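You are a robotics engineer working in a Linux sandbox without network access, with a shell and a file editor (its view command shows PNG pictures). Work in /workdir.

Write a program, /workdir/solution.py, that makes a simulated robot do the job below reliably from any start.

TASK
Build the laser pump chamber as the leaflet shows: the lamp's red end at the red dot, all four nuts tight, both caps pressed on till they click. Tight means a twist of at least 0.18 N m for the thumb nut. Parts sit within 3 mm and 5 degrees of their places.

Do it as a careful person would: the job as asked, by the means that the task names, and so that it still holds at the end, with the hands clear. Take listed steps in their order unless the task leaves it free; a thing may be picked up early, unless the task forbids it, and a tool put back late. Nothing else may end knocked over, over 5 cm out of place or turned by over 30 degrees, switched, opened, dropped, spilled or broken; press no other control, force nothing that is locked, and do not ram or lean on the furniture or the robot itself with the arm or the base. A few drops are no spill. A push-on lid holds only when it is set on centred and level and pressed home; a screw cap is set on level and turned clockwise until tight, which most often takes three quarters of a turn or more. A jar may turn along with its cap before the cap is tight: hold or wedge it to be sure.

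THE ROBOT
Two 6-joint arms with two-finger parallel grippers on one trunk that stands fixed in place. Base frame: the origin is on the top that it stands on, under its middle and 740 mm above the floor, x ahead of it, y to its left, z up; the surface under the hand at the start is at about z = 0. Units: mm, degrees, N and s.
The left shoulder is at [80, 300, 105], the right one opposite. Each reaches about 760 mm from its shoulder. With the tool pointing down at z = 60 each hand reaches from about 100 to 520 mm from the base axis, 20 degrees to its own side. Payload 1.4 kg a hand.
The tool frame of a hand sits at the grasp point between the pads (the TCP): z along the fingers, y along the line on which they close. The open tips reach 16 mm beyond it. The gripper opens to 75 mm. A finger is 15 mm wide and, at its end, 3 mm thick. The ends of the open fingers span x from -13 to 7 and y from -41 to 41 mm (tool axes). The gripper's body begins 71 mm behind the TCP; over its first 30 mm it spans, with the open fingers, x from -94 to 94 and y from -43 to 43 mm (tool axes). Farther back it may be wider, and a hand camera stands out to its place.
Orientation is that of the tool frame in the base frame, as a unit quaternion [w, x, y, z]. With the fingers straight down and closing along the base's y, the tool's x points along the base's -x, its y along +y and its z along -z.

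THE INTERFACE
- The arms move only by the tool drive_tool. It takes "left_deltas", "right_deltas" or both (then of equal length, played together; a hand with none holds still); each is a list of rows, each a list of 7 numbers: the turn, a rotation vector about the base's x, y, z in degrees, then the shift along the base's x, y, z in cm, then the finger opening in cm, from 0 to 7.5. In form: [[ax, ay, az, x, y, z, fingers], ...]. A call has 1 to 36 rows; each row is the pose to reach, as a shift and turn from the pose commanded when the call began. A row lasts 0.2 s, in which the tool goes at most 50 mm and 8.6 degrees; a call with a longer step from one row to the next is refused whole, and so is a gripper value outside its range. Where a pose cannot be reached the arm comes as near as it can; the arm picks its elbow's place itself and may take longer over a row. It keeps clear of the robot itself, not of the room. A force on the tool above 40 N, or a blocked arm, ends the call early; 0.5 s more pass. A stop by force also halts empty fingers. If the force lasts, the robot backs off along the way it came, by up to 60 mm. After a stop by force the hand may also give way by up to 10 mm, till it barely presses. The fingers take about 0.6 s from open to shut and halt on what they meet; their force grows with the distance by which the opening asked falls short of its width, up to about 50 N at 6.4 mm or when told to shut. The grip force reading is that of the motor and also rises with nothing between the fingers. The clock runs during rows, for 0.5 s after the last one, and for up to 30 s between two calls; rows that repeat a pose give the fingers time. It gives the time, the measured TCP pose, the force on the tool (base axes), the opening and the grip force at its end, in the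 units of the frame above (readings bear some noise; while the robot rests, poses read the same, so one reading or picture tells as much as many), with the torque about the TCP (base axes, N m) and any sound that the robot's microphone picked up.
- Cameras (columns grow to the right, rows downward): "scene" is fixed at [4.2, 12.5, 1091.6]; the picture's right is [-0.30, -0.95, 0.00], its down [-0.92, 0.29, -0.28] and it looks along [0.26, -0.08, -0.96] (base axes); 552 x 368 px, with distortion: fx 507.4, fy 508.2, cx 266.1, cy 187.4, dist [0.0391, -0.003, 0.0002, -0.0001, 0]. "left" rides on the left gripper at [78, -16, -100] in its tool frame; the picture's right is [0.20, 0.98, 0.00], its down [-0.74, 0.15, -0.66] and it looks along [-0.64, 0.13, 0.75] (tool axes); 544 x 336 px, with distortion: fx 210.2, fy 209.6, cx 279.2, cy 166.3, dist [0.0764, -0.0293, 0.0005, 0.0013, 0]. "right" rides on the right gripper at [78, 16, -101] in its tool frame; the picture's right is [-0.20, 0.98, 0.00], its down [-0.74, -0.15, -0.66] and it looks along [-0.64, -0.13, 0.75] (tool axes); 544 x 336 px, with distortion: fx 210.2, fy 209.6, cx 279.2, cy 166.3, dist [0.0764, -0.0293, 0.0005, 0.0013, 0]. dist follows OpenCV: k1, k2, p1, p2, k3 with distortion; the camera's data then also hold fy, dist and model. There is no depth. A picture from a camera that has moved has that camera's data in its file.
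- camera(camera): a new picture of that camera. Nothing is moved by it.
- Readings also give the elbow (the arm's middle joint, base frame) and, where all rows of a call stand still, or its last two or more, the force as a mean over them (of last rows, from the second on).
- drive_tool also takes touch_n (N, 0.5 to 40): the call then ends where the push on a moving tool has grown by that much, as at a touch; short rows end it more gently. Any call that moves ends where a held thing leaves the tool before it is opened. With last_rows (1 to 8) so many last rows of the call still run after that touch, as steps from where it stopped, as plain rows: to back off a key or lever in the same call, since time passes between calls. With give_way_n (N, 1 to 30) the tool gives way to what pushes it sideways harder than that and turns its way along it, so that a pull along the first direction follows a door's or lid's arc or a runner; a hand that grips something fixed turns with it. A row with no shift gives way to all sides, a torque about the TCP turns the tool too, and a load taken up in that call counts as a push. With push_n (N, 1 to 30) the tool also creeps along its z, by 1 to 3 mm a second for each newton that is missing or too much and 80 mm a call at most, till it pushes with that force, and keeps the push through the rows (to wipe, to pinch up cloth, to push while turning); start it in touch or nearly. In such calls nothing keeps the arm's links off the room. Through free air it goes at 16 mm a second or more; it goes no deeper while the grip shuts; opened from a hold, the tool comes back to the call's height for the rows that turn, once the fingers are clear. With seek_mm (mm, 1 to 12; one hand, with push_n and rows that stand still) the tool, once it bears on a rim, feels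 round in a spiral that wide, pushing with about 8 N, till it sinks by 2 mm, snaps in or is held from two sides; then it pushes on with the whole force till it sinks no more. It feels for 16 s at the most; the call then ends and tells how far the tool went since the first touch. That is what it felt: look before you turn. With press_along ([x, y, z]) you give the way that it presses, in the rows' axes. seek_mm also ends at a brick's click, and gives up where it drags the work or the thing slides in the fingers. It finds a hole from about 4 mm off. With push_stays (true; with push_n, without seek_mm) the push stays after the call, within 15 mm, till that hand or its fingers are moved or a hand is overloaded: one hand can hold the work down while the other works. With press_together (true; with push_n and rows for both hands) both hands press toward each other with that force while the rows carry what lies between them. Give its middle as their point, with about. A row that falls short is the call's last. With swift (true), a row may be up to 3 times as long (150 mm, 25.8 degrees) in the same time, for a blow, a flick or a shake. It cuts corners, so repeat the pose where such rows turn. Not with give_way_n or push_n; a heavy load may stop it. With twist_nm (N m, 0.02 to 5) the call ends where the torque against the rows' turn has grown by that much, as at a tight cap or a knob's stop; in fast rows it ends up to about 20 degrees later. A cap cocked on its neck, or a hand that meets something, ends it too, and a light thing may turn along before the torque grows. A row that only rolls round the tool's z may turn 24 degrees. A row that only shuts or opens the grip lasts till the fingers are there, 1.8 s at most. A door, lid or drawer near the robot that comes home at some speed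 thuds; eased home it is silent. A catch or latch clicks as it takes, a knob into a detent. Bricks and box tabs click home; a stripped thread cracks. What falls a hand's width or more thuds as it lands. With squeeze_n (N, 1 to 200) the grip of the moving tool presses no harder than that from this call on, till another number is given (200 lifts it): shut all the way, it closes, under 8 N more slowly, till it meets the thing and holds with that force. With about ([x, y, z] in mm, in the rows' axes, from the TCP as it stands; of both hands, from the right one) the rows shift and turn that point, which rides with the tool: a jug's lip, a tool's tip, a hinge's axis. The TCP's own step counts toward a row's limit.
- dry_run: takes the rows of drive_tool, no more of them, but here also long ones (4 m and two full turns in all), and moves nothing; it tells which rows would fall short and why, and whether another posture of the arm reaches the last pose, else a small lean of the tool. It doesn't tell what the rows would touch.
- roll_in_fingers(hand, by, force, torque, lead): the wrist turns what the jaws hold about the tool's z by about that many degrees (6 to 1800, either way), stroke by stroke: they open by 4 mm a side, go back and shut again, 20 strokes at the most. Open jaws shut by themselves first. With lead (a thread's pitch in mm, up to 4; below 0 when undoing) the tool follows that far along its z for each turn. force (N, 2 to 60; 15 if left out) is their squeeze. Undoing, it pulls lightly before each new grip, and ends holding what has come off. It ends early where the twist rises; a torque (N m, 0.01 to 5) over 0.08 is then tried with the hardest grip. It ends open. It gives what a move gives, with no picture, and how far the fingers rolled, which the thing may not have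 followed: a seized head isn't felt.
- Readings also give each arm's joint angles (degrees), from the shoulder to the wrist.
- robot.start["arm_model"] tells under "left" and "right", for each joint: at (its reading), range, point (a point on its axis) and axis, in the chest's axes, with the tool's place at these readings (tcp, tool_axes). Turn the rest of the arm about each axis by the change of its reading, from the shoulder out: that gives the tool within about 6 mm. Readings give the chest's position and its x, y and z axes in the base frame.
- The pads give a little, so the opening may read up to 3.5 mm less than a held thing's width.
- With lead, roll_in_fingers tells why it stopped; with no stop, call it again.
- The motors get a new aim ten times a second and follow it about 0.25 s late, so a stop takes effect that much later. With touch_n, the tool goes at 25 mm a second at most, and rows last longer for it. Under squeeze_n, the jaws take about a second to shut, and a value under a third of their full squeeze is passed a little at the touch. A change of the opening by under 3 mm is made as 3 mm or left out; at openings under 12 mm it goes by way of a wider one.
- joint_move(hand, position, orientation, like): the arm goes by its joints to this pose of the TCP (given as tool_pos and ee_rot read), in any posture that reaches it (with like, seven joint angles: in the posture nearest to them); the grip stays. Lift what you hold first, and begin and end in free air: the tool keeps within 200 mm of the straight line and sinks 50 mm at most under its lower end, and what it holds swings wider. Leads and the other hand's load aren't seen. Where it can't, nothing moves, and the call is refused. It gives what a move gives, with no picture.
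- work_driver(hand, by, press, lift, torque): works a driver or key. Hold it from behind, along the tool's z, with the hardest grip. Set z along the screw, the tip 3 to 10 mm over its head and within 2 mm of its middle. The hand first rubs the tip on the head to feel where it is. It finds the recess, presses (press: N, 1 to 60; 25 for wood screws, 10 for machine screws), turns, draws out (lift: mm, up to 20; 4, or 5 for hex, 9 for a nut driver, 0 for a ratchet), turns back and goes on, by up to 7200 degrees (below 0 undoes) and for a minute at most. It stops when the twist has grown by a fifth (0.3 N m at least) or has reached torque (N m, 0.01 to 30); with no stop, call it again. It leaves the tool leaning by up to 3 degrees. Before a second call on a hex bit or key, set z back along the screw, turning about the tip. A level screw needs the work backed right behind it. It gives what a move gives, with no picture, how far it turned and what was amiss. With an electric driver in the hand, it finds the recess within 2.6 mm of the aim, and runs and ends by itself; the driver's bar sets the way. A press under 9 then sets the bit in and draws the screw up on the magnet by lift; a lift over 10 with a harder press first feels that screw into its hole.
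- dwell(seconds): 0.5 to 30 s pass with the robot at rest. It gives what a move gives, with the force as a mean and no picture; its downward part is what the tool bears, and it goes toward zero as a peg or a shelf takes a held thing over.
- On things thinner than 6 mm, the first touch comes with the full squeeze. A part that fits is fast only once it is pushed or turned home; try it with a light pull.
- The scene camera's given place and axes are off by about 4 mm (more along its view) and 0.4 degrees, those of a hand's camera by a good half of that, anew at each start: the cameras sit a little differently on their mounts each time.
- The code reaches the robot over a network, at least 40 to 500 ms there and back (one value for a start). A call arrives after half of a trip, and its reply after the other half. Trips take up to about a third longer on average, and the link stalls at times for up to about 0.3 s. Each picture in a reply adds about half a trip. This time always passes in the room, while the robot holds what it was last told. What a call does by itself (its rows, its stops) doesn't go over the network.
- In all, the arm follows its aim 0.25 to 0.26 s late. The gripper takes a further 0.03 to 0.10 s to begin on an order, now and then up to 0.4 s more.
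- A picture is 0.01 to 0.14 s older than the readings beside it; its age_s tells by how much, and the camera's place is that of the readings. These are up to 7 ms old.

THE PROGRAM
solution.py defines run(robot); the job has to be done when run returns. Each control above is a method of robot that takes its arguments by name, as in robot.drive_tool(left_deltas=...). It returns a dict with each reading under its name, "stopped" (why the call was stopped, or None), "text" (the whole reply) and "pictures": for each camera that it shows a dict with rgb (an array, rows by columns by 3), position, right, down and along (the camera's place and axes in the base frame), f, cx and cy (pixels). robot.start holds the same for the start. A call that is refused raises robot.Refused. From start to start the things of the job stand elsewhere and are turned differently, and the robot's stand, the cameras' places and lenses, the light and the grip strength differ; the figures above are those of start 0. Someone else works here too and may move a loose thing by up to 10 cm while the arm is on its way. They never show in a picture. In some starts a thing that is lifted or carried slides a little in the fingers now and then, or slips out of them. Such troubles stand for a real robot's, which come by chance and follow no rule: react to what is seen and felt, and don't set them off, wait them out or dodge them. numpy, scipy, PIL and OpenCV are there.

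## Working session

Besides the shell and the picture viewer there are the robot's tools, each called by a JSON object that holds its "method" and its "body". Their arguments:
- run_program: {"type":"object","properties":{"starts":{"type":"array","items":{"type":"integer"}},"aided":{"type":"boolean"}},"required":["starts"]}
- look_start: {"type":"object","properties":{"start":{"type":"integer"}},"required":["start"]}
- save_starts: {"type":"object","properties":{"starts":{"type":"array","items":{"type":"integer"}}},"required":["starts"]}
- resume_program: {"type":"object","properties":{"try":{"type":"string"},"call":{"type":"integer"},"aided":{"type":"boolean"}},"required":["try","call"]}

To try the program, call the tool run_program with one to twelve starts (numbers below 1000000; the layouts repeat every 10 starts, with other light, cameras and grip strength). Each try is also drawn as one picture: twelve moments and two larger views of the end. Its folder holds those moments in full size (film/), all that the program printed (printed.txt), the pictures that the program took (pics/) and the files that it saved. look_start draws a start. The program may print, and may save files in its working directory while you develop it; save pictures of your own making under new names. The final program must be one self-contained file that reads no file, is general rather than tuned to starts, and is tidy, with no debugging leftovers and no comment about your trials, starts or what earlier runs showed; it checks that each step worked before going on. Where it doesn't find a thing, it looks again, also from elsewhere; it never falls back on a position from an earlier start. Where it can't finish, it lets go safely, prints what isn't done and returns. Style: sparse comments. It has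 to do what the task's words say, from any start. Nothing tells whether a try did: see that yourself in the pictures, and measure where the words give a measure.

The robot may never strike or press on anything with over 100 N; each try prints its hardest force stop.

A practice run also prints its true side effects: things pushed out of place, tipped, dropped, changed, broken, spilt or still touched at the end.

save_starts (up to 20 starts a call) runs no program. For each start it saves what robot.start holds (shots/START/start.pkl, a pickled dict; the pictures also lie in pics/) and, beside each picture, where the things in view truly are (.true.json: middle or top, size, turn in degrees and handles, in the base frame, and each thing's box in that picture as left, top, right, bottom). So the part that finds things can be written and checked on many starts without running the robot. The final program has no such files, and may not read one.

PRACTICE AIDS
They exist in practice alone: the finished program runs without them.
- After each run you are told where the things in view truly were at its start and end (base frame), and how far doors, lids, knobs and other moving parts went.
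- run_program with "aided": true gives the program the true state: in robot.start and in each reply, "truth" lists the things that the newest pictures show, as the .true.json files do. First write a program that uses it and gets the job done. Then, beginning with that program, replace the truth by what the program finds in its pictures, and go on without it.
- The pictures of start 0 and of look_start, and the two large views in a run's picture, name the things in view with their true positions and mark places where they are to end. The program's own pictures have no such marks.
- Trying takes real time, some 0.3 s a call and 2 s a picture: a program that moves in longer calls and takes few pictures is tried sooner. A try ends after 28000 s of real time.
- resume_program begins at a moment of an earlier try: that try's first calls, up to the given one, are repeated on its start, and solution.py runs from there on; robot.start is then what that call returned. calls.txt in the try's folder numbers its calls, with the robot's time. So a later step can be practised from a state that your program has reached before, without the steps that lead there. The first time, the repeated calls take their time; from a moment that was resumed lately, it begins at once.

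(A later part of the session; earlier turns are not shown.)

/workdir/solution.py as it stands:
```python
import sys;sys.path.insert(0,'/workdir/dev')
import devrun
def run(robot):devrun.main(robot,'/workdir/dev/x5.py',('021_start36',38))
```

```bash
cd /workdir; ls; ls dev; wc -l dev/p*.py; cat sol.sh; cat dev/build.py
```

```text
dev
dev_bak3
dev_bak4
dev_bak5
geo.py
mont.py
pics
rp.sh
runs
shots
sol.sh
solution.py
start0
v
__pycache__
build.py
bundle.py
collect.py
d1.py
devrun.py
ed.py
kin.py
lab.py
models0.py
models1.py
p1_geom.py
p2_vis.py
p3_kin.py
p4_arm.py
p5_world.py
p6_job.py
st.py
sv.py
tr.py
vis.py
x1.py
x2.py
x3.py
x4.py
x5.py
z.py
  379 dev/p1_geom.py
  207 dev/p2_vis.py
   95 dev/p3_kin.py
  163 dev/p4_arm.py
  200 dev/p5_world.py
  577 dev/p6_job.py
 1621 total
#!/bin/bash
# sol.sh [run call [extra]] : write the dev stub
cd /workdir
echo "import sys;sys.path.insert(0,'/workdir/dev')
import devrun" > solution.py
if [ -z "$1" ]; then echo "def run(robot):devrun.main(robot)" >> solution.py
else echo "def run(robot):devrun.main(robot,${3:-None},('$1',$2))" >> solution.py; fi
"""concatenate the pieces into solution.py without the dev-only calls"""
import ast,glob,re,sys
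DEV={'note','shot','checkpoint'}
src=''.join(open(f).read() for f in sorted(glob.glob('/workdir/dev/p[0-9]_*.py')))
def dev(n):
    if isinstance(n,ast.Expr) and isinstance(n.value,ast.Call) and getattr(n.value.func,'id',None) in DEV:return True
    return isinstance(n,(ast.If,ast.For)) and not n.orelse and all(dev(b) for b in n.body)
drop=set()
for n in ast.walk(ast.parse(src)):
    if isinstance(n,ast.stmt) and dev(n):drop|=set(range(n.lineno,n.end_lineno+1))
out=''.join(l for i,l in enumerate(src.splitlines(True),1) if i not in drop)
ast.parse(out)
assert not re.search(r'\b(note|shot|checkpoint|truth)\(',out)
open(sys.argv[1] if len(sys.argv)>1 else '/workdir/solution.py','w').write(out)
print(len(out.splitlines()),'lines; longest',max(map(len,out.splitlines())))
```

```bash
cd /workdir; cat dev/p1.py dev/p2.py
```

```text
cat: dev/p1.py: No such file or directory
cat: dev/p2.py: No such file or directory
```

```bash
cd /workdir; cat dev/p1_geom.py
```

```text
"""Assembles the laser pump chamber with two arms, guided by their hand cameras.

Every part has an edge model that is fitted to the pictures. The base plate serves as the
reference from which the errors of the arms' own pose readings are learnt.
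"""
import collections
import contextlib
import copy
import functools
import itertools
import math

import cv2
import numpy as np
from scipy.optimize import least_squares
from scipy.spatial import ConvexHull
from scipy.spatial.transform import Rotation

UP = np.array([0.0, 0.0, 1.0])
DOWN = np.diag([-1.0, 1.0, -1.0, 1.0])
RANDOM = np.random.default_rng(0)


# ---------------------------------------------------------------- frames

def frame(rot=np.eye(3), pos=(0, 0, 0)):
    m = np.eye(4)
    m[:3, :3], m[:3, 3] = rot, pos
    return m


def turn(degrees):
    return cv2.Rodrigues(np.radians(np.asarray(degrees, float)))[0]


def angles(rot):
    return Rotation.from_matrix(rot).as_rotvec(degrees=True)


def twist(x):
    return frame(turn(x[3:6]), x[:3])


def at(x, y, z=0.0, yaw=0.0):
    return twist([x, y, z, 0, 0, yaw])


def nudge(m, x):
    """Shifts a frame by x[:3] and turns it about its own origin by x[3:], in the outer axes."""
    return frame(turn(x[3:6]) @ m[:3, :3], m[:3, 3] + x[:3])


def offset(a, b):
    """The nudge that takes frame a to frame b."""
    return np.concatenate([b[..., :3, 3] - a[..., :3, 3],
                           angles(b[..., :3, :3] @ a[..., :3, :3].swapaxes(-1, -2))], -1)


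def raised(m, dz):
    return at(0, 0, dz) @ m


def tilt(m):
    return math.degrees(math.acos(np.clip(m[2, 2], -1, 1)))


def inv(m):
    return frame(m[:3, :3].T, -m[:3, :3].T @ m[:3, 3])


def apply(m, points):
    return np.asarray(points, float) @ m[:3, :3].T + m[:3, 3]


def unit(v):
    v = np.asarray(v, float)
    return v / np.maximum(np.linalg.norm(v, axis=-1, keepdims=True), 1e-9)


def norm(v):
    return float(np.linalg.norm(v))


def yaw_of(m):
    return math.degrees(math.atan2(-m[0, 1], m[1, 1]))


def corners(lo, hi):
    return np.array(list(itertools.product(*zip(lo, hi))), float)


def tool_pose(x, y, z, yaw=0.0, pitch=0.0):
    """Fingers down; yaw 0 closes along y, and pitch swings the tips away from the camera."""
    return at(x, y, z, yaw) @ twist([0, 0, 0, 0, -pitch, 0]) @ DOWN


# ---------------------------------------------------------------- shapes

class Shape:
    """Sampled edges for fitting, and convex solids for occlusion and clearance."""

    def __init__(self, step=3.0):
        self.step = step
        self.samples = np.zeros((0, 12))  # point, tangent, normals of the two faces
        self.tubes, self.solids = [], []
        self.corners = np.zeros((0, 3))

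    def line(self, a, b, n1, n2, trim=1.0):
        a, b = np.array(a, float), np.array(b, float)
        length = norm(b - a)
        if length > 2 * trim + 0.2:
            n = max(1, round(length / self.step))
            ts = (trim + (length - 2 * trim) * (np.arange(n) + 0.5) / n) / length
            self.samples = np.vstack([self.samples] + [np.r_[a + (b - a) * t, unit(b - a), n1, n2] for t in ts])
        return self

    def ring(self, centre, radius, n, axis=UP, rim=False):
        spokes = self.spokes(axis, n)
        rows = [np.r_[centre + radius * e, np.cross(axis, e), axis, e if rim else axis] for e in spokes]
        self.samples = np.vstack([self.samples] + rows)
        return self

    @staticmethod
    def spokes(axis, n):
        u = unit(np.cross(axis, [0.3, 0.5, 0.81]))
        t = np.arange(n) * 2 * math.pi / n
        return np.outer(np.cos(t), u) + np.outer(np.sin(t), np.cross(axis, u))

    def solid(self, points):
        points = np.array(points, float)
        self.solids.append((np.unique(ConvexHull(points).equations.round(4), axis=0), points))
        self.corners = np.vstack([self.corners, points])
        return self

    def block(self, lo, hi):
        return self.solid(corners(lo, hi))

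    def cylinder(self, a, b, radius, ends=(True, True), n=20, opaque=True):
        a, b = np.array(a, float), np.array(b, float)
        axis = unit(b - a)
        for end, sign, shown in zip((a, b), (-1, 1), ends):
            if shown:
                self.ring(end, radius, n, sign * axis, rim=True)
        self.tubes.append((a + axis, b - axis, radius, max(2, round(norm(b - a) / self.step))))
        if opaque:
            self.solid([end + radius * e for end in (a, b) for e in self.spokes(axis, 12)])
        return self

    def prism(self, profile, half, smooth=()):
        """Edges of an (x, z) profile, given anticlockwise, drawn out along y."""
        points = np.array([(x, 0, z) for x, z in profile], float)
        along = unit(np.roll(points, -1, 0) - points)
        normals = np.c_[along[:, 2], np.zeros(len(points)), -along[:, 0]]
        y = np.array([0, 1.0, 0])
        for i, p in enumerate(points):
            j = (i + 1) % len(points)
            if i not in smooth:
                self.line(p - half * y, p + half * y, normals[i - 1], normals[i])
            for s in (-1, 1):
                self.line(p + s * half * y, points[j] + s * half * y, normals[i], s * y,
                          0 if i in smooth or j in smooth else 1)
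        return self

    def box(self, x, y, z0, z1):
        return self.prism([(-x, z0), (x, z0), (x, z1), (-x, z1)], y).block((-x, -y, z0), (x, y, z1))

    def edges(self, eye):
        """Points and tangents of the edges that can be seen from eye."""
        s = self.samples
        to_eye = unit(eye - s[:, :3])
        s = s[np.maximum((to_eye * s[:, 6:9]).sum(1), (to_eye * s[:, 9:]).sum(1)) > 0.08]
        points, tangents = [s[:, :3]], [s[:, 3:6]]
        for a, b, radius, n in self.tubes:
            axis = unit(b - a)
            out = eye - a - axis * ((eye - a) @ axis)
            k = radius / max(norm(out), 1e-6)
            for side in (-1, 1) if k < 0.9 else ():
                rim = radius * (unit(out) * k + side * np.cross(axis, unit(out)) * math.sqrt(1 - k * k))
                points.append(a + rim + np.outer((np.arange(n) + 0.5) / n, b - a))
                tangents.append(np.tile(axis, (n, 1)))
        points, tangents = np.vstack(points), np.vstack(tangents)
        seen = ~self.hides(eye, points, -0.35)
        return points[seen], tangents[seen]

    def hides(self, eye, points, grow):
        hidden = np.zeros(len(points), bool)
        for planes, _ in self.solids:
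            rate = (points - eye) @ planes[:, :3].T
            t = (grow - planes[:, :3] @ eye - planes[:, 3]) / np.where(np.abs(rate) < 1e-9, 1e-9, rate)
            enter, leave = np.where(rate < 0, t, 0).max(1), np.where(rate >= 0, t, 1).min(1)
            hidden |= np.maximum(enter, 0) < np.minimum(leave, 1)
        return hidden


# Base frame: the middle of the plate's top. Parts stand on their origin; tubes lie through theirs.
PLATE, STUD_TOP, THREAD_FOOT, PORT_TOP = 20.2, 59.2, 46.6, 14.0
STUDS = [(36, -54), (-36, 54), (36, 54), (-36, -54)]
SPOTS = {'blue': (30, 107, 0), 'orange': (30, -107, 0), 'red': (-13, -107, 0)}


def base_shape():
    s = Shape(4).block((-54.5, -124.5, -PLATE), (54.5, 124.5, -1.25))
    for e in (-1, 1):
        s.line((54.5 * e, -124.5, -1.25), (54.5 * e, 124.5, -1.25), (e, 0, 0), UP)
        s.line((-54.5, 124.5 * e, -1.25), (54.5, 124.5 * e, -1.25), (0, e, 0), UP)
        s.ring((30, 107 * e, 0), 13.85, 28).ring((44, 85 * e, 0), 1.65, 8)
        s.cylinder((30, 107 * e, 0), (30, 107 * e, 13.8), 3.9, (False, True), 12)
    for x, y in STUDS:
        s.cylinder((x, y, 0), (x, y, STUD_TOP - 1), 2.95, (False, False))
        s.ring((x, y, STUD_TOP), 1.9, 10, rim=True)
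    return s.ring(SPOTS['red'], 7.87, 24)


def bar_shape(height, notched_top):
    level, sign = (height, -1) if notched_top else (0, 1)
    notches = [(c - 6.5 * math.cos(t), level + sign * 6.5 * math.sin(t))
               for c in (-13, 13) for t in np.linspace(0, math.pi, 7)]
    if notched_top:
        profile, first = [(-46, 0), (46, 0), (46, height)] + notches[::-1] + [(-46, height)], 4
    else:
        profile, first = [(-46, 0)] + notches + [(46, 0), (46, height), (-46, height)], 2
    s = Shape(2.5).prism(profile, 9, [first + i + j for i in (0, 7) for j in range(5)])
    s.block((-46, -9, 0 if notched_top else 6.5), (46, 9, height - 6.5 if notched_top else height))
    for a, b in ((-46, -19.5), (-6.5, 6.5), (19.5, 46)):
        s.block((a, -9, 0), (b, 9, height))
    for x in (-36, 36):
        s.ring((x, 0, height), 3.5, 14).ring((x, 0, 0), 3.5, 14, -UP)
    return s


def cover_shape():
    s = Shape(3).box(48, 66, 0, 7.8).box(6.6, 21.6, 7.8, 25.3)
    for x, y in STUDS:
        s.ring((x, y, 7.8), 3.7, 14)
    for e in (-1, 1):
        label = [(22 * e, -30.1, 7.8), (34.1 * e, -30.1, 7.8), (34.1 * e, 30.1, 7.8), (22 * e, 30.1, 7.8)]
        for i in range(4):
            s.line(label[i - 1], label[i], UP, UP)
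    return s


def flat_shape():
    trough = [(20.7 * t, 8.7 + 5.4 * t * t) for t in np.linspace(1, -1, 7)]
    s = Shape(3).prism([(-27, 0), (27, 0), (27, 10), (20.7, 10)] + trough + [(-20.7, 10), (-27, 10)], 44, range(5, 10))
    for e in (-1, 1):
        s.block((20.7 * e, -44, 0), (27 * e, 44, 10))
        s.solid([(x * e, y, z) for x, z in ((0, 0), (0, 8.2), (20.7, 13), (20.7, 0)) for y in (-44, 44)])
    return s


def arch_shape():
    inner = [(-21.4, 0), (-21.4, 14), (-18.4, 21.2), (-11.3, 24.2)]
    outer = [(27, 0), (27, 26.7), (23.6, 30.4)]
    profile = inner + [(-x, z) for x, z in inner[::-1]] + outer + [(-x, z) for x, z in outer[::-1]]
    s = Shape(3).prism(profile, 43.7, range(1, 7))
    s.solid([(x * e, y, z) for e in (-1, 1) for x, z in [(27, 24.2)] + outer[1:] for y in (-44, 44)])
    return s.block((21.4, -44, 0), (27, 44, 24.2)).block((-21.4, -44, 0), (-27, 44, 24.2))


def tube_shape(half, core):
    s = Shape(2.5)
    for e in (-1, 1):
        s.cylinder((0, 64.7 * e, 0), (0, half * e, 0), 8.45)
        s.cylinder((0, 42.6 * e, 0), (0, 64.7 * e, 0), 5.95, (True, False))
    return s.cylinder((0, -42.6, 0), (0, 42.6, 0), core, (False, False))


def nut_shape():
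    s = Shape(2).cylinder((0, 0, 4.7), (0, 0, 13.5), 12.85, n=28).cylinder((0, 0, 0), (0, 0, 4.7), 6.5, (False, False))
    s.solid([z * UP + radius * e for z, radius in ((13, 13.2), (15, 12.3)) for e in s.spokes(UP, 12)])
    s.ring((0, 0, 0), 6.5, 20, -UP).ring((0, 0, 0), 3.1, 16, -UP)
    return s.ring((0, 0, 15), 12, 28).ring((0, 0, 15), 3.1, 16)


def cap_shape():
    return Shape(2).cylinder((0, 0, 0.2), (0, 0, 21.3), 8.85, n=24).ring((0, 0, 0.2), 5.3, 18, -UP)


def finger_edges(gap):
    """The outline of both fingers as a hand camera sees it while they are wide open."""
    s = Shape(2.5)
    outline = [(6.27, 23.26, -48.98), (6.45, 7.49, -11.45), (6.13, 2.88, 15.8), (6.38, 0.1, 15.78), None,
               (1.72, 0.26, 16.42), (-4.62, 0.1, 15.94), (-17.46, 0.14, 1.88), (-47.9, 2.2, -31.5)]
    for e in (-1, 1):
        for a, b in zip(outline, outline[1:]):
            if a and b:
                s.line(*((np.array([a, b]) + [0, gap / 2, 0]) * [1, e, 1]), (1, 0, 0), (1, 0, 0), 0.8)
    return s


def hand_solids(gap):
    """Convex pieces of the gripper, in the tool frame."""
    levels = [(16.2, -4.8, 3), (-10, -28.5, 7.5), (-52, -66, 25.5), (-71, -66, 25.5)]
    pieces = [[(x, e * (gap / 2 + y), z) for z, back, thick in pair for x in (back, 6.8) for y in (0, thick)]
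              for e in (-1, 1) for pair in zip(levels, levels[1:])]
    pieces.append(corners((-80, -56, -68), (14, 56, -130)))
    return np.array(pieces, float)


def cloud(pieces, spacing):
    """Points all over the faces of six-sided pieces, each given by its corners."""
    points = []
    for piece in np.reshape(pieces, (-1, 2, 2, 2, 3)):
        counts = [2 + int(np.linalg.norm(np.diff(piece, axis=i), axis=-1).max() / spacing) for i in range(3)]
        u, v, w = (g.reshape(-1, 1) for g in np.meshgrid(*(np.linspace(0, 1, n) for n in counts)))
        weights = np.hstack([a * b * c for a in (1 - u, u) for b in (1 - v, v) for c in (1 - w, w)])
        points.append(weights[(weights == 0).any(1)] @ piece.reshape(8, 3))
    return np.vstack(points)


@functools.lru_cache(None)
def hand_points(gap):
    body = [corners((-94, -56, -67), (14, 56, -70)), corners((14, -42, -72), (104, 42, -75))]
    wrist = [corners((-84, -40, -130), (-4, 40, -200)), corners((50, -42, -100), (104, 42, -130))]
    return np.vstack([cloud(hand_solids(gap)[:-1], 6), cloud(body, 7), *wrist])


# ---------------------------------------------------------------- parts

class Kind:
    """What is known of a sort of part.

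    patches: boxes inside it, each of one colour. grips: where the fingertips go, the hand's yaw
    and the width. catches: heights over its seat at which it may catch. axis: the one that it is round about.
    """

    def __init__(self, name, shape, patches, grips, catches, axis=None, two_way=True, squeeze=45, depth=0):
        self.name, self.shape, self.grips, self.catches = name, shape, grips, catches
        self.axis, self.squeeze, self.entry, self.depth = axis, squeeze, catches[0], depth
        self.patches = [(colour, corners(lo, hi)) for colour, lo, hi in patches]
        self.spins = [at(0, 0, 0, a) for a in range(0, 360, 15 if axis == 2 else 180 if two_way else 360)]
        self.points = cloud([corners(shape.corners.min(0), shape.corners.max(0))], 8)
        self.middle, self.size = self.points.mean(0), np.ptp(self.points, axis=0)
        rolls = [frame(turn([a, 0, 0])) for a in ((0, 90, 180) if self.size[1] < 30 else (0,))]
        self.lies = [at(0, 0, 20)] * (axis == 1) + [raised(m, -apply(m, self.points)[:, 2].min()) for m in rolls]

    def is_toppled(self, pose):
        return self.axis != 1 and tilt(pose) > 50

    def patches_at(self, pose):
        if self.axis is not None or not self.is_toppled(pose):
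            return self.patches
        up, half = pose[2, :3].round(), self.size / 2 - 1
        return [(self.patches[0][0], self.middle + 0.8 * up * half + corners(-half, half) * (1 - 0.8 * np.abs(up)))]

    def align(self, pose, like):
        """Of all the frames that describe this pose, the one nearest to another."""
        poses = [pose @ spin for spin in self.spins]
        if self.axis is not None:
            i, j = (self.axis + 1) % 3, (self.axis + 2) % 3
            for k, m in enumerate(poses):
                r = m[:3, :3].T @ like[:3, :3]
                spin = math.degrees(math.atan2(r[j, i] - r[i, j], r[i, i] + r[j, j]))
                poses[k] = m @ frame(turn(spin * np.eye(3)[self.axis]))
        return min(poses, key=lambda m: norm(offset(m, like)[3:]))


SADDLE = Kind('saddle', bar_shape(24, True), [('white', (-45, -8, 20), (45, 8, 24))],
              [((x, 0, 7), 0, 18) for x in (0, -20, 20)], (STUD_TOP, THREAD_FOOT))
CLAMP = Kind('clamp', bar_shape(18, False), [('black', (-45, -8, 3), (45, 8, 17))],
             [((39, 0, 4), 0, 18), ((37, 0, 4), 0, 18)], (STUD_TOP - 24, THREAD_FOOT - 24))
FLAT = Kind('flat reflector', flat_shape(), [('gold', (-26, -43, 2), (26, 43, 10))],
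            [((0, y, 3.5), 90, 54) for y in (0, 8, 16, -8, -16)], (24,))
ARCH = Kind('arched reflector', arch_shape(), [('gold', (-26, -43, 20), (26, 43, 28))],
            [((0, y, 14), 90, 54) for y in (0, 8, -8)], (21, 14))
ROD = Kind('laser rod', tube_shape(76, 3.3),
           [('pink', (-3, -41, 0), (3, 41, 0))] + [('gold', (-7, 66 * e, -2), (7, 75 * e, 2)) for e in (-1, 1)],
           [((0, y, -5), 90, 10) for y in (0, 10, -10)], (8,), axis=1, squeeze=20)
LAMP = Kind('lamp', tube_shape(86, 5),
            [('red', (-7, -85, -2), (7, -66, 2)), ('grey', (-5, -64, -1), (5, -44, 1)), ('grey', (-5, 44, -1), (5, 64, 1))],
            [((0, y, -5), 90, 10) for y in (0, 10, -10)], (8,), axis=1, two_way=False, squeeze=20)
COVER = Kind('cover', cover_shape(), [('green', (-47, -65, 2), (47, 65, 8))],
             [((0, 0, 11), 0, 44), ((0, 0, 11), 90, 14)], (STUD_TOP - 42, THREAD_FOOT - 42))
NUT = Kind('thumb nut', nut_shape(), [('gold', (-10, -10, 6), (10, 10, 14))], [((0, 0, 3), 0, 26)], (STUD_TOP - 50,),
           axis=2, depth=5)
CAPS = {colour: Kind(colour + ' cap', cap_shape(), [(colour, (-7, -7, 2), (7, 7, 21))], [((0, 0, 6), 0, 18)],
                     (PORT_TOP,), axis=2, depth=4) for colour in ('blue', 'orange')}
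BASE = base_shape()
REST = Shape().block((-23, -65, -20), (23, 65, -14)).block((-23, 48, -20), (23, 65, 0)).block((-23, -65, -20), (23, -48, 0))
```

```bash
cd /workdir; cat dev/p2_vis.py dev/p3_kin.py
```

```text
# ---------------------------------------------------------------- pictures

CELL = 3
GRID = np.mgrid[110:600:CELL, -500:460:CELL, 0:1].transpose(3, 1, 2, 0)[0].astype(float)


class View:
    """One picture of a hand camera, whose frame is pose."""

    def __init__(self, picture):
        self.image = picture['rgb'].astype(np.float32)
        self.focal = np.array([picture['f'], picture.get('fy', picture['f'])])
        self.centre = np.array([picture['cx'], picture['cy']])
        self.dist = np.array(picture.get('dist', np.zeros(5)), float)
        self.free = np.zeros(self.image.shape[:2], bool)
        self.free[3:-3, 3:-3] = True
        self.pose, self.colours = np.eye(4), None

    def classify(self, grey):
        """Sorts the pixels by colour, given how a grey as bright as the table looks."""
        f = np.log(cv2.GaussianBlur(self.image, (0, 0), 0.8) + 4) - grey
        light, a, b = f.mean(2), f[..., 0] - f[..., 1], f[..., 2] - f[..., 1]
        plain = np.hypot(a, b) < 0.13
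        self.colours = {
            'white': plain & (light > 0.55), 'grey': plain & (a > -0.07) & (light > -0.2),
            'black': (light < -0.42) & (a > -0.1) & (a < 0.15) & (b > -0.15),
            'gold': (a > -0.05) & (a < 0.2 - 0.25 * b) & (b < -0.42), 'orange': (a > 0.2 - 0.25 * b) & (b < -0.45),
            'red': (a > 0.55) & (b > -0.4), 'pink': (a > 0.12) & (b > 0.08),
            'blue': (a < -0.3) & (b > 0.42), 'green': (a < -0.32) & (b < -0.14)}

    def blobs(self, colour, z):
        _, _, stats, middles = cv2.connectedComponentsWithStats((self.colours[colour] & self.free).astype(np.uint8))
        middles = middles[1:][stats[1:, 4] > 50]
        return self.on_level(middles, z) if len(middles) else []

    def from_above(self, layer, z):
        """A layer of the picture laid onto the table's grid at height z; 0.4 where nothing is seen."""
        points = apply(inv(self.pose), GRID + z * UP).astype(np.float32)
        pixels = self.project(points).astype(np.float32)
        pixels[(points[..., 2] < 30) | ((points * points).sum(2) > 430 ** 2)] = -9
        return cv2.remap(np.where(self.free, layer, 0.4).astype(np.float32), pixels, None, cv2.INTER_LINEAR,
                         borderValue=0.4)

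    def search(self, kind, lie, count):
        """The likeliest places for a part that lies on the table like the frame lie."""
        if (self.colours[kind.patches[0][0]] & self.free).sum() < 40:
            return []
        boxes = [apply(lie, box) for _, box in kind.patches_at(lie)]
        maps = [np.minimum(*(self.from_above(self.colours[colour], z) for z in (box[:, 2].min(), box[:, 2].max())))
                for (colour, _), box in zip(kind.patches, boxes)]
        cells = np.argwhere(cv2.blur(maps[0], (2, 2)) > 0.7)
        if len(cells) < 4:
            return []
        half = int(np.linalg.norm(np.vstack(boxes)[:, :2], axis=1).max() / CELL) + 5
        window = tuple(slice(max(lo - 2 * half, 0), hi + 2 * half) for lo, hi in zip(cells.min(0), cells.max(0)))
        grid = GRID[window]
        yaws = np.arange(0, 360 / (len(kind.spins) if abs(lie[2, 2]) > 0.9 else 1), 15 if half < 13 else 6)
        scores = np.zeros((len(yaws),) + grid.shape[:2], np.float32)
        for score, yaw in zip(scores, yaws):
            for layer, box in zip(maps, boxes):
                inner = np.zeros((2 * half + 1,) * 2, np.uint8)
                hull = cv2.convexHull((8 * (apply(at(0, 0, 0, yaw), box)[:, 1::-1] / CELL + half)).astype(np.int32))
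                cv2.fillConvexPoly(inner, hull, 1, shift=3)
                band = cv2.dilate(inner, None, iterations=3) - cv2.dilate(inner, None)
                score += cv2.filter2D(layer[window], -1, inner / inner.sum() - band / band.sum()) / len(maps)
        found, best = [], scores.max(0)
        while len(found) < count and best.max() > 0.35:
            i, j = np.unravel_index(best.argmax(), best.shape)
            place, pivot = at(*grid[i, j], yaws[scores[:, i, j].argmax()]), boxes[0].mean(0)
            spins = (0, -6, 6, -12, 12) if norm(pivot[:2]) > 30 else (0,)
            found.append([place @ at(*pivot, spin) @ at(*-pivot) @ lie for spin in spins])
            best[np.linalg.norm(grid - grid[i, j], axis=2) < 18] = 0
        return sum(found, [])

    def filling(self, kind, m):
        """The share of the part's patches that is in view, and the share of that in the right colour."""
        seen, right = [], []
        for colour, box in kind.patches_at(m):
            points = apply(inv(self.pose) @ m, cloud([box], 4))
            pixels = self.project(points)
            free = self.lookup(self.free, pixels) & (points[:, 2] > 15)
            seen.append(free.mean())
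            right.append((self.lookup(self.colours[colour], pixels) & free).mean())
        return min(seen[0], np.mean(seen)), min(right[0] / (seen[0] + 1e-6), sum(right) / (sum(seen) + 1e-6))

    def distance(self, m):
        return norm(m[:3, 3] - self.pose[:3, 3])

    def hide(self, shape, m):
        self.free &= ~self.silhouette([points for _, points in shape.solids], m, 2)

    def project(self, points):
        z = np.maximum(points[..., 2], 1e-3)
        x, y = points[..., 0] / z, points[..., 1] / z
        r = np.minimum(x * x + y * y, 2.6)
        k1, k2, p1, p2, k3 = self.dist
        g = 1 + r * (k1 + r * (k2 + r * k3))
        return np.stack([x * g + 2 * p1 * x * y + p2 * (r + 2 * x * x),
                         y * g + p1 * (r + 2 * y * y) + 2 * p2 * x * y], -1) * self.focal + self.centre

    def on_level(self, pixels, z):
        """Where the rays through these pixels meet a level plane, in the world."""
        k = np.array([[self.focal[0], 0, self.centre[0]], [0, self.focal[1], self.centre[1]], [0, 0, 1]])
        flat = cv2.undistortPoints(np.array(pixels, float).reshape(-1, 1, 2), k, self.dist).reshape(-1, 2)
        rays = np.c_[flat, np.ones(len(flat))] @ self.pose[:3, :3].T
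        return self.pose[:3, 3] + rays * ((z - self.pose[2, 3]) / np.minimum(rays[:, 2:], -1e-3))

    def lookup(self, layer, pixels):
        h, w = self.free.shape
        i = np.clip(pixels.round(), 0, [w - 1, h - 1]).astype(int)
        return layer[i[..., 1], i[..., 0]]

    def silhouette(self, pieces, m, grow=0):
        mask = np.zeros(self.free.shape, np.uint8)
        for points in pieces:
            points = apply(inv(self.pose) @ m, points)
            if points[:, 2].max() > 10:
                points[:, 2] = np.maximum(points[:, 2], 10)
                hull = cv2.convexHull((8 * self.project(points).clip(-3000, 3000)).astype(np.int32))
                cv2.fillConvexPoly(mask, hull, 1, shift=3)
        return (cv2.dilate(mask, np.ones((2 * grow + 1,) * 2, np.uint8)) if grow else mask) > 0

    def outline(self, shape, m, others):
        """A shape's visible edge points, their pixels and their normals; frames are in the camera's axes."""
        points, tangents = shape.edges(inv(m)[:3, 3])
        seen = apply(m, points)
        pixels = self.project(seen)
        step = self.project(apply(m, points + 0.2 * tangents)) - pixels
        ok = self.lookup(self.free, pixels) & (seen[:, 2] > 15)
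        ok &= np.linalg.norm(step, axis=1) * seen[:, 2] > 0.05 * self.focal[0]
        for other, pose in others:
            back = inv(pose)
            ok[ok] = ~other.hides(back[:3, 3], apply(back, seen[ok]), -0.1)
        step = unit(step[ok])
        return points[ok], pixels[ok], np.c_[-step[:, 1], step[:, 0]]

    def outlines(self, items):
        """The outline of each fitted model in a list of (shape, frame, fitted); the rest only hide them."""
        models = [(shape, inv(self.pose) @ m) for shape, m, _ in items]
        for i, (_, _, fitted) in enumerate(items):
            if fitted:
                outline = self.outline(*models[i], models[:i] + models[i + 1:])
                if len(outline[0]):
                    yield i, *outline

    def snap(self, pixels, normals, reach):
        """Distance along each normal to the likeliest image edge, and a weight for it."""
        k = np.arange(-reach - 1.5, reach + 1.6, 0.5)
        grid = pixels[:, None] + normals[:, None] * k[:, None]
        along = np.c_[normals[:, 1], -normals[:, 0]][:, None]
        line = sum(cv2.remap(self.image, (grid + a * along).astype(np.float32), None, cv2.INTER_CUBIC,
                             borderMode=cv2.BORDER_REPLICATE) for a in (-1.2, 0, 1.2)) / 3
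        slope = np.linalg.norm(line[:, 3:-1] + line[:, 4:] - line[:, :-4] - line[:, 1:-3], axis=2) / 2
        before, mid, after, k = slope[:, :-2], slope[:, 1:-1], slope[:, 2:], k[3:-3]
        score = ((mid >= before) & (mid > after)) * mid / (mid + 25) * np.exp(-0.5 * (k / (0.7 * reach)) ** 2)
        rows, i = np.arange(len(pixels)), score.argmax(1)
        a, b, c = before[rows, i], mid[rows, i], after[rows, i]
        found = score.max(1) > 0
        return found * (k[i] + 0.25 * (a - c) / np.minimum(a - 2 * b + c, -1e-6)), found * b * b / (b * b + 144)


def fit(views, items, sigma, reaches=(5, 3, 2, 2), start=None):
    """Finds the parameters x, near zero by sigma, that lay the models' edges on those of the pictures.

    items(x) lists the models. Returns x and the share of the edge points that match.
    """
    sigma = np.array(sigma, float)
    x = np.zeros(len(sigma)) if start is None else np.array(start, float)
    share = 0.0
    for reach in reaches:
        varied = [items(x + d) for d in 0.01 * np.eye(len(x))]
        rows = []
        for view in views:
            camera = inv(view.pose)
            for i, points, pixels, normals in view.outlines(items(x)):
                moved = np.array([view.project(apply(camera @ v[i][1], points)) - pixels for v in varied])
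                rows.append((100 * (moved * normals).sum(2).T, *view.snap(pixels, normals, reach)))
        if sum(len(r[0]) for r in rows) < 12:
            return x, 0.0
        jac, error, weight = (np.concatenate(a) for a in zip(*rows))
        step = np.zeros(len(x))
        for scale in np.geomspace(reach / 2, max(0.45, reach / 5), 5):
            w = weight / (1 + ((error - jac @ step) / scale) ** 2) ** 2 / 0.36
            step = np.linalg.solve(jac.T @ (jac * w[:, None]) + np.diag(sigma ** -2),
                                   jac.T @ (w * error) - x / sigma ** 2)
        x = x + step
        share = float((weight * np.exp(-0.5 * ((error - jac @ step) / 0.7) ** 2)).mean())
    return x, share


def best_fit(views, items, sigma, tries, reaches=(6, 4, 3, 2), enough=0.68):
    best = (np.zeros(len(sigma)), 0.0)
    for i in range(tries):
        start = RANDOM.normal(size=len(sigma)) * sigma * 0.6 * (i > 0)
        best = max(best, fit(views, items, sigma, reaches, start), key=lambda r: r[1])
        if best[1] > enough:
            break
    return fit(views, items, sigma, (2,), best[0])


def fit_part(views, kind, pose, sigma, others=(), tries=4, **options):
    """Fits a part near where it is thought to be. Returns its pose and how well the pictures agree."""
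    hiding = [(shape, m, False) for shape, m in others]
    x, share = best_fit(views, lambda x: [(kind.shape, nudge(pose, x), True)] + hiding, sigma, tries, **options)
    return kind.align(nudge(pose, x), pose), share


# ---------------------------------------------------------------- kinematics

class Chain:
    """An arm's kinematics, with the errors of its readings as learnt from sightings of the base."""

    # Joint offsets, sag of joints 2 to 5 under gravity, a turn of the camera, a shift and turn of the whole arm.
    TYPICAL = np.array([0, -0.5, -0.45, 0.3, 0, 0, -0.5, -0.3, -0.45, -0.2, 0, -0.1, 0, 0, 0, 0.3, 0])
    SPREAD = np.array([0.4, 0.5, 0.3, 2.5, 2, 2, 0.15, 0.12, 0.2, 0.2, 0.15, 0.15, 0.1, 6, 6, 0.8, 1])
    PLAY = np.array([0.13, 0.08, 0.04, 0.06, 0.07, 0.05])

    def __init__(self, start, side):
        model = start['arm_model'][side]
        ranges = np.array(model['range'], float)
        self.joints = np.flatnonzero(ranges[:, 1] > ranges[:, 0])
        self.low, self.high = ranges[self.joints].T
        self.home = np.array(model['at'], float)[self.joints]
        chest = frame(np.array(start['chest axes']).T, start['chest position'])
        self.points = apply(chest, model['point'])[self.joints]
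        self.axes = unit(np.array(model['axis'])[self.joints] @ chest[:3, :3].T)
        self.tool = chest @ frame(Rotation.from_matrix(np.array(model['tool_axes']).T).as_matrix(), model['tcp'])
        self.screws = np.zeros((6, 4, 4))
        for screw, axis, point in zip(self.screws, self.axes, self.points):
            screw[:3, :3], screw[:3, 3] = np.cross(np.eye(3), axis), np.cross(point, axis)
        self.errors = self.TYPICAL.copy()
        self.sightings = []

    def links(self, q):
        """How each link has moved from its home, for rows of joint angles."""
        moves = [np.tile(np.eye(4), (len(q), 1, 1))]
        for screw, a in zip(self.screws, np.radians(q - self.home).T[..., None, None]):
            moves.append(moves[-1] @ (np.eye(4) + np.sin(a) * screw + (1 - np.cos(a)) * (screw @ screw)))
        return np.array(moves)

    def nominal(self, q):
        """Tool frames as the motors tell them, and their Jacobians."""
        links = self.links(q)
        axes = np.einsum('jnab,jb->jna', links[:6, :, :3, :3], self.axes)
        points = np.einsum('jnab,jb->jna', links[:6, :, :3, :3], self.points) + links[:6, :, :3, 3]
        m = links[6] @ self.tool
        return m, np.dstack([np.radians(np.cross(axes, m[:, :3, 3] - points)), axes]).transpose(1, 2, 0)

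    def wrist_room(self, heights, q):
        ball = 48 * unit(cloud([corners((-1, -1, -1), (1, 1, 1))], 0.3))
        return np.min([headroom(heights, link, point + ball) for link, point in zip(self.links(q)[3:], self.points[3:])], 0)

    def actual(self, q, errors=None):
        errors = self.errors if errors is None else errors
        q = np.vstack([self.home, q])
        sag = self.nominal(q)[1][:, 2] / 4 * np.r_[0, errors[6:10], 0]
        m, jac = self.nominal(q + errors[:6] + sag)
        m[:, :3, 3] += self.tool[:3, 3] - m[0, :3, 3]
        return at(*errors[13:]) @ m[1:] @ frame(turn(errors[10:13])), jac[1:]

    def solve(self, goals, forward=None, start=None, firmness=4.0, margin=2.5):
        """Joint angles for these tool frames, and by how much each is missed.

        With little firmness the tool leans where a joint would pass its limit.
        """
        goals, forward = np.array(goals), forward or self.actual
        q = np.zeros((len(goals), 6)) + (self.home if start is None else start)
        weight = np.r_[1, 1, 1, [firmness] * 3]
        for _ in range(25):
            m, jac = forward(q)
            miss = offset(m, goals)
            jac = jac * weight[:, None]
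            over = q - np.clip(q, self.low + margin, self.high - margin)
            normal = jac.transpose(0, 2, 1) @ jac + np.eye(6) * (0.01 + 2000 * (over != 0))[:, None]
            pull = jac.transpose(0, 2, 1) @ (miss * weight)[..., None] - 2000 * over[..., None]
            step = np.linalg.solve(normal, pull)[..., 0]
            q = q + step * 25 / np.maximum(25, np.abs(step).max(1, keepdims=True))
            if np.abs(step).max() < 0.003:
                break
        return q, np.abs(offset(forward(q)[0], goals)).max(1)

    def learn(self, q, seen, base, slack=1e-3):
        """Refits the errors to the base as seen in the tool frame; the newest sighting counts most.

        With slack, the base's own place is fitted too. Returns that place.
        """
        self.sightings.append((q, seen))
        qs, poses = (np.array(a) for a in zip(*self.sightings))
        weight = np.tile([1.5, 1.5, 1.5, 3, 3, 4], (len(qs), 1))
        weight[:-1] *= min(1, math.sqrt(8 / len(qs)))
        weight[-1] *= 1 if slack > 1 else 2.5
        spread = np.r_[self.SPREAD, slack, slack, slack]

        def residuals(x):
            place = nudge(base, [x[-3], x[-2], 0, 0, 0, x[-1]])
            miss = offset(self.actual(qs, x[:-3])[0] @ poses, place) * weight
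            return np.r_[miss.ravel(), (x - np.r_[self.TYPICAL, 0, 0, 0]) / spread]
        x = least_squares(residuals, np.r_[self.errors, 0, 0, 0], x_scale=spread, max_nfev=8).x
        self.errors = x[:-3]
        return nudge(base, [x[-3], x[-2], 0, 0, 0, x[-1]])
```

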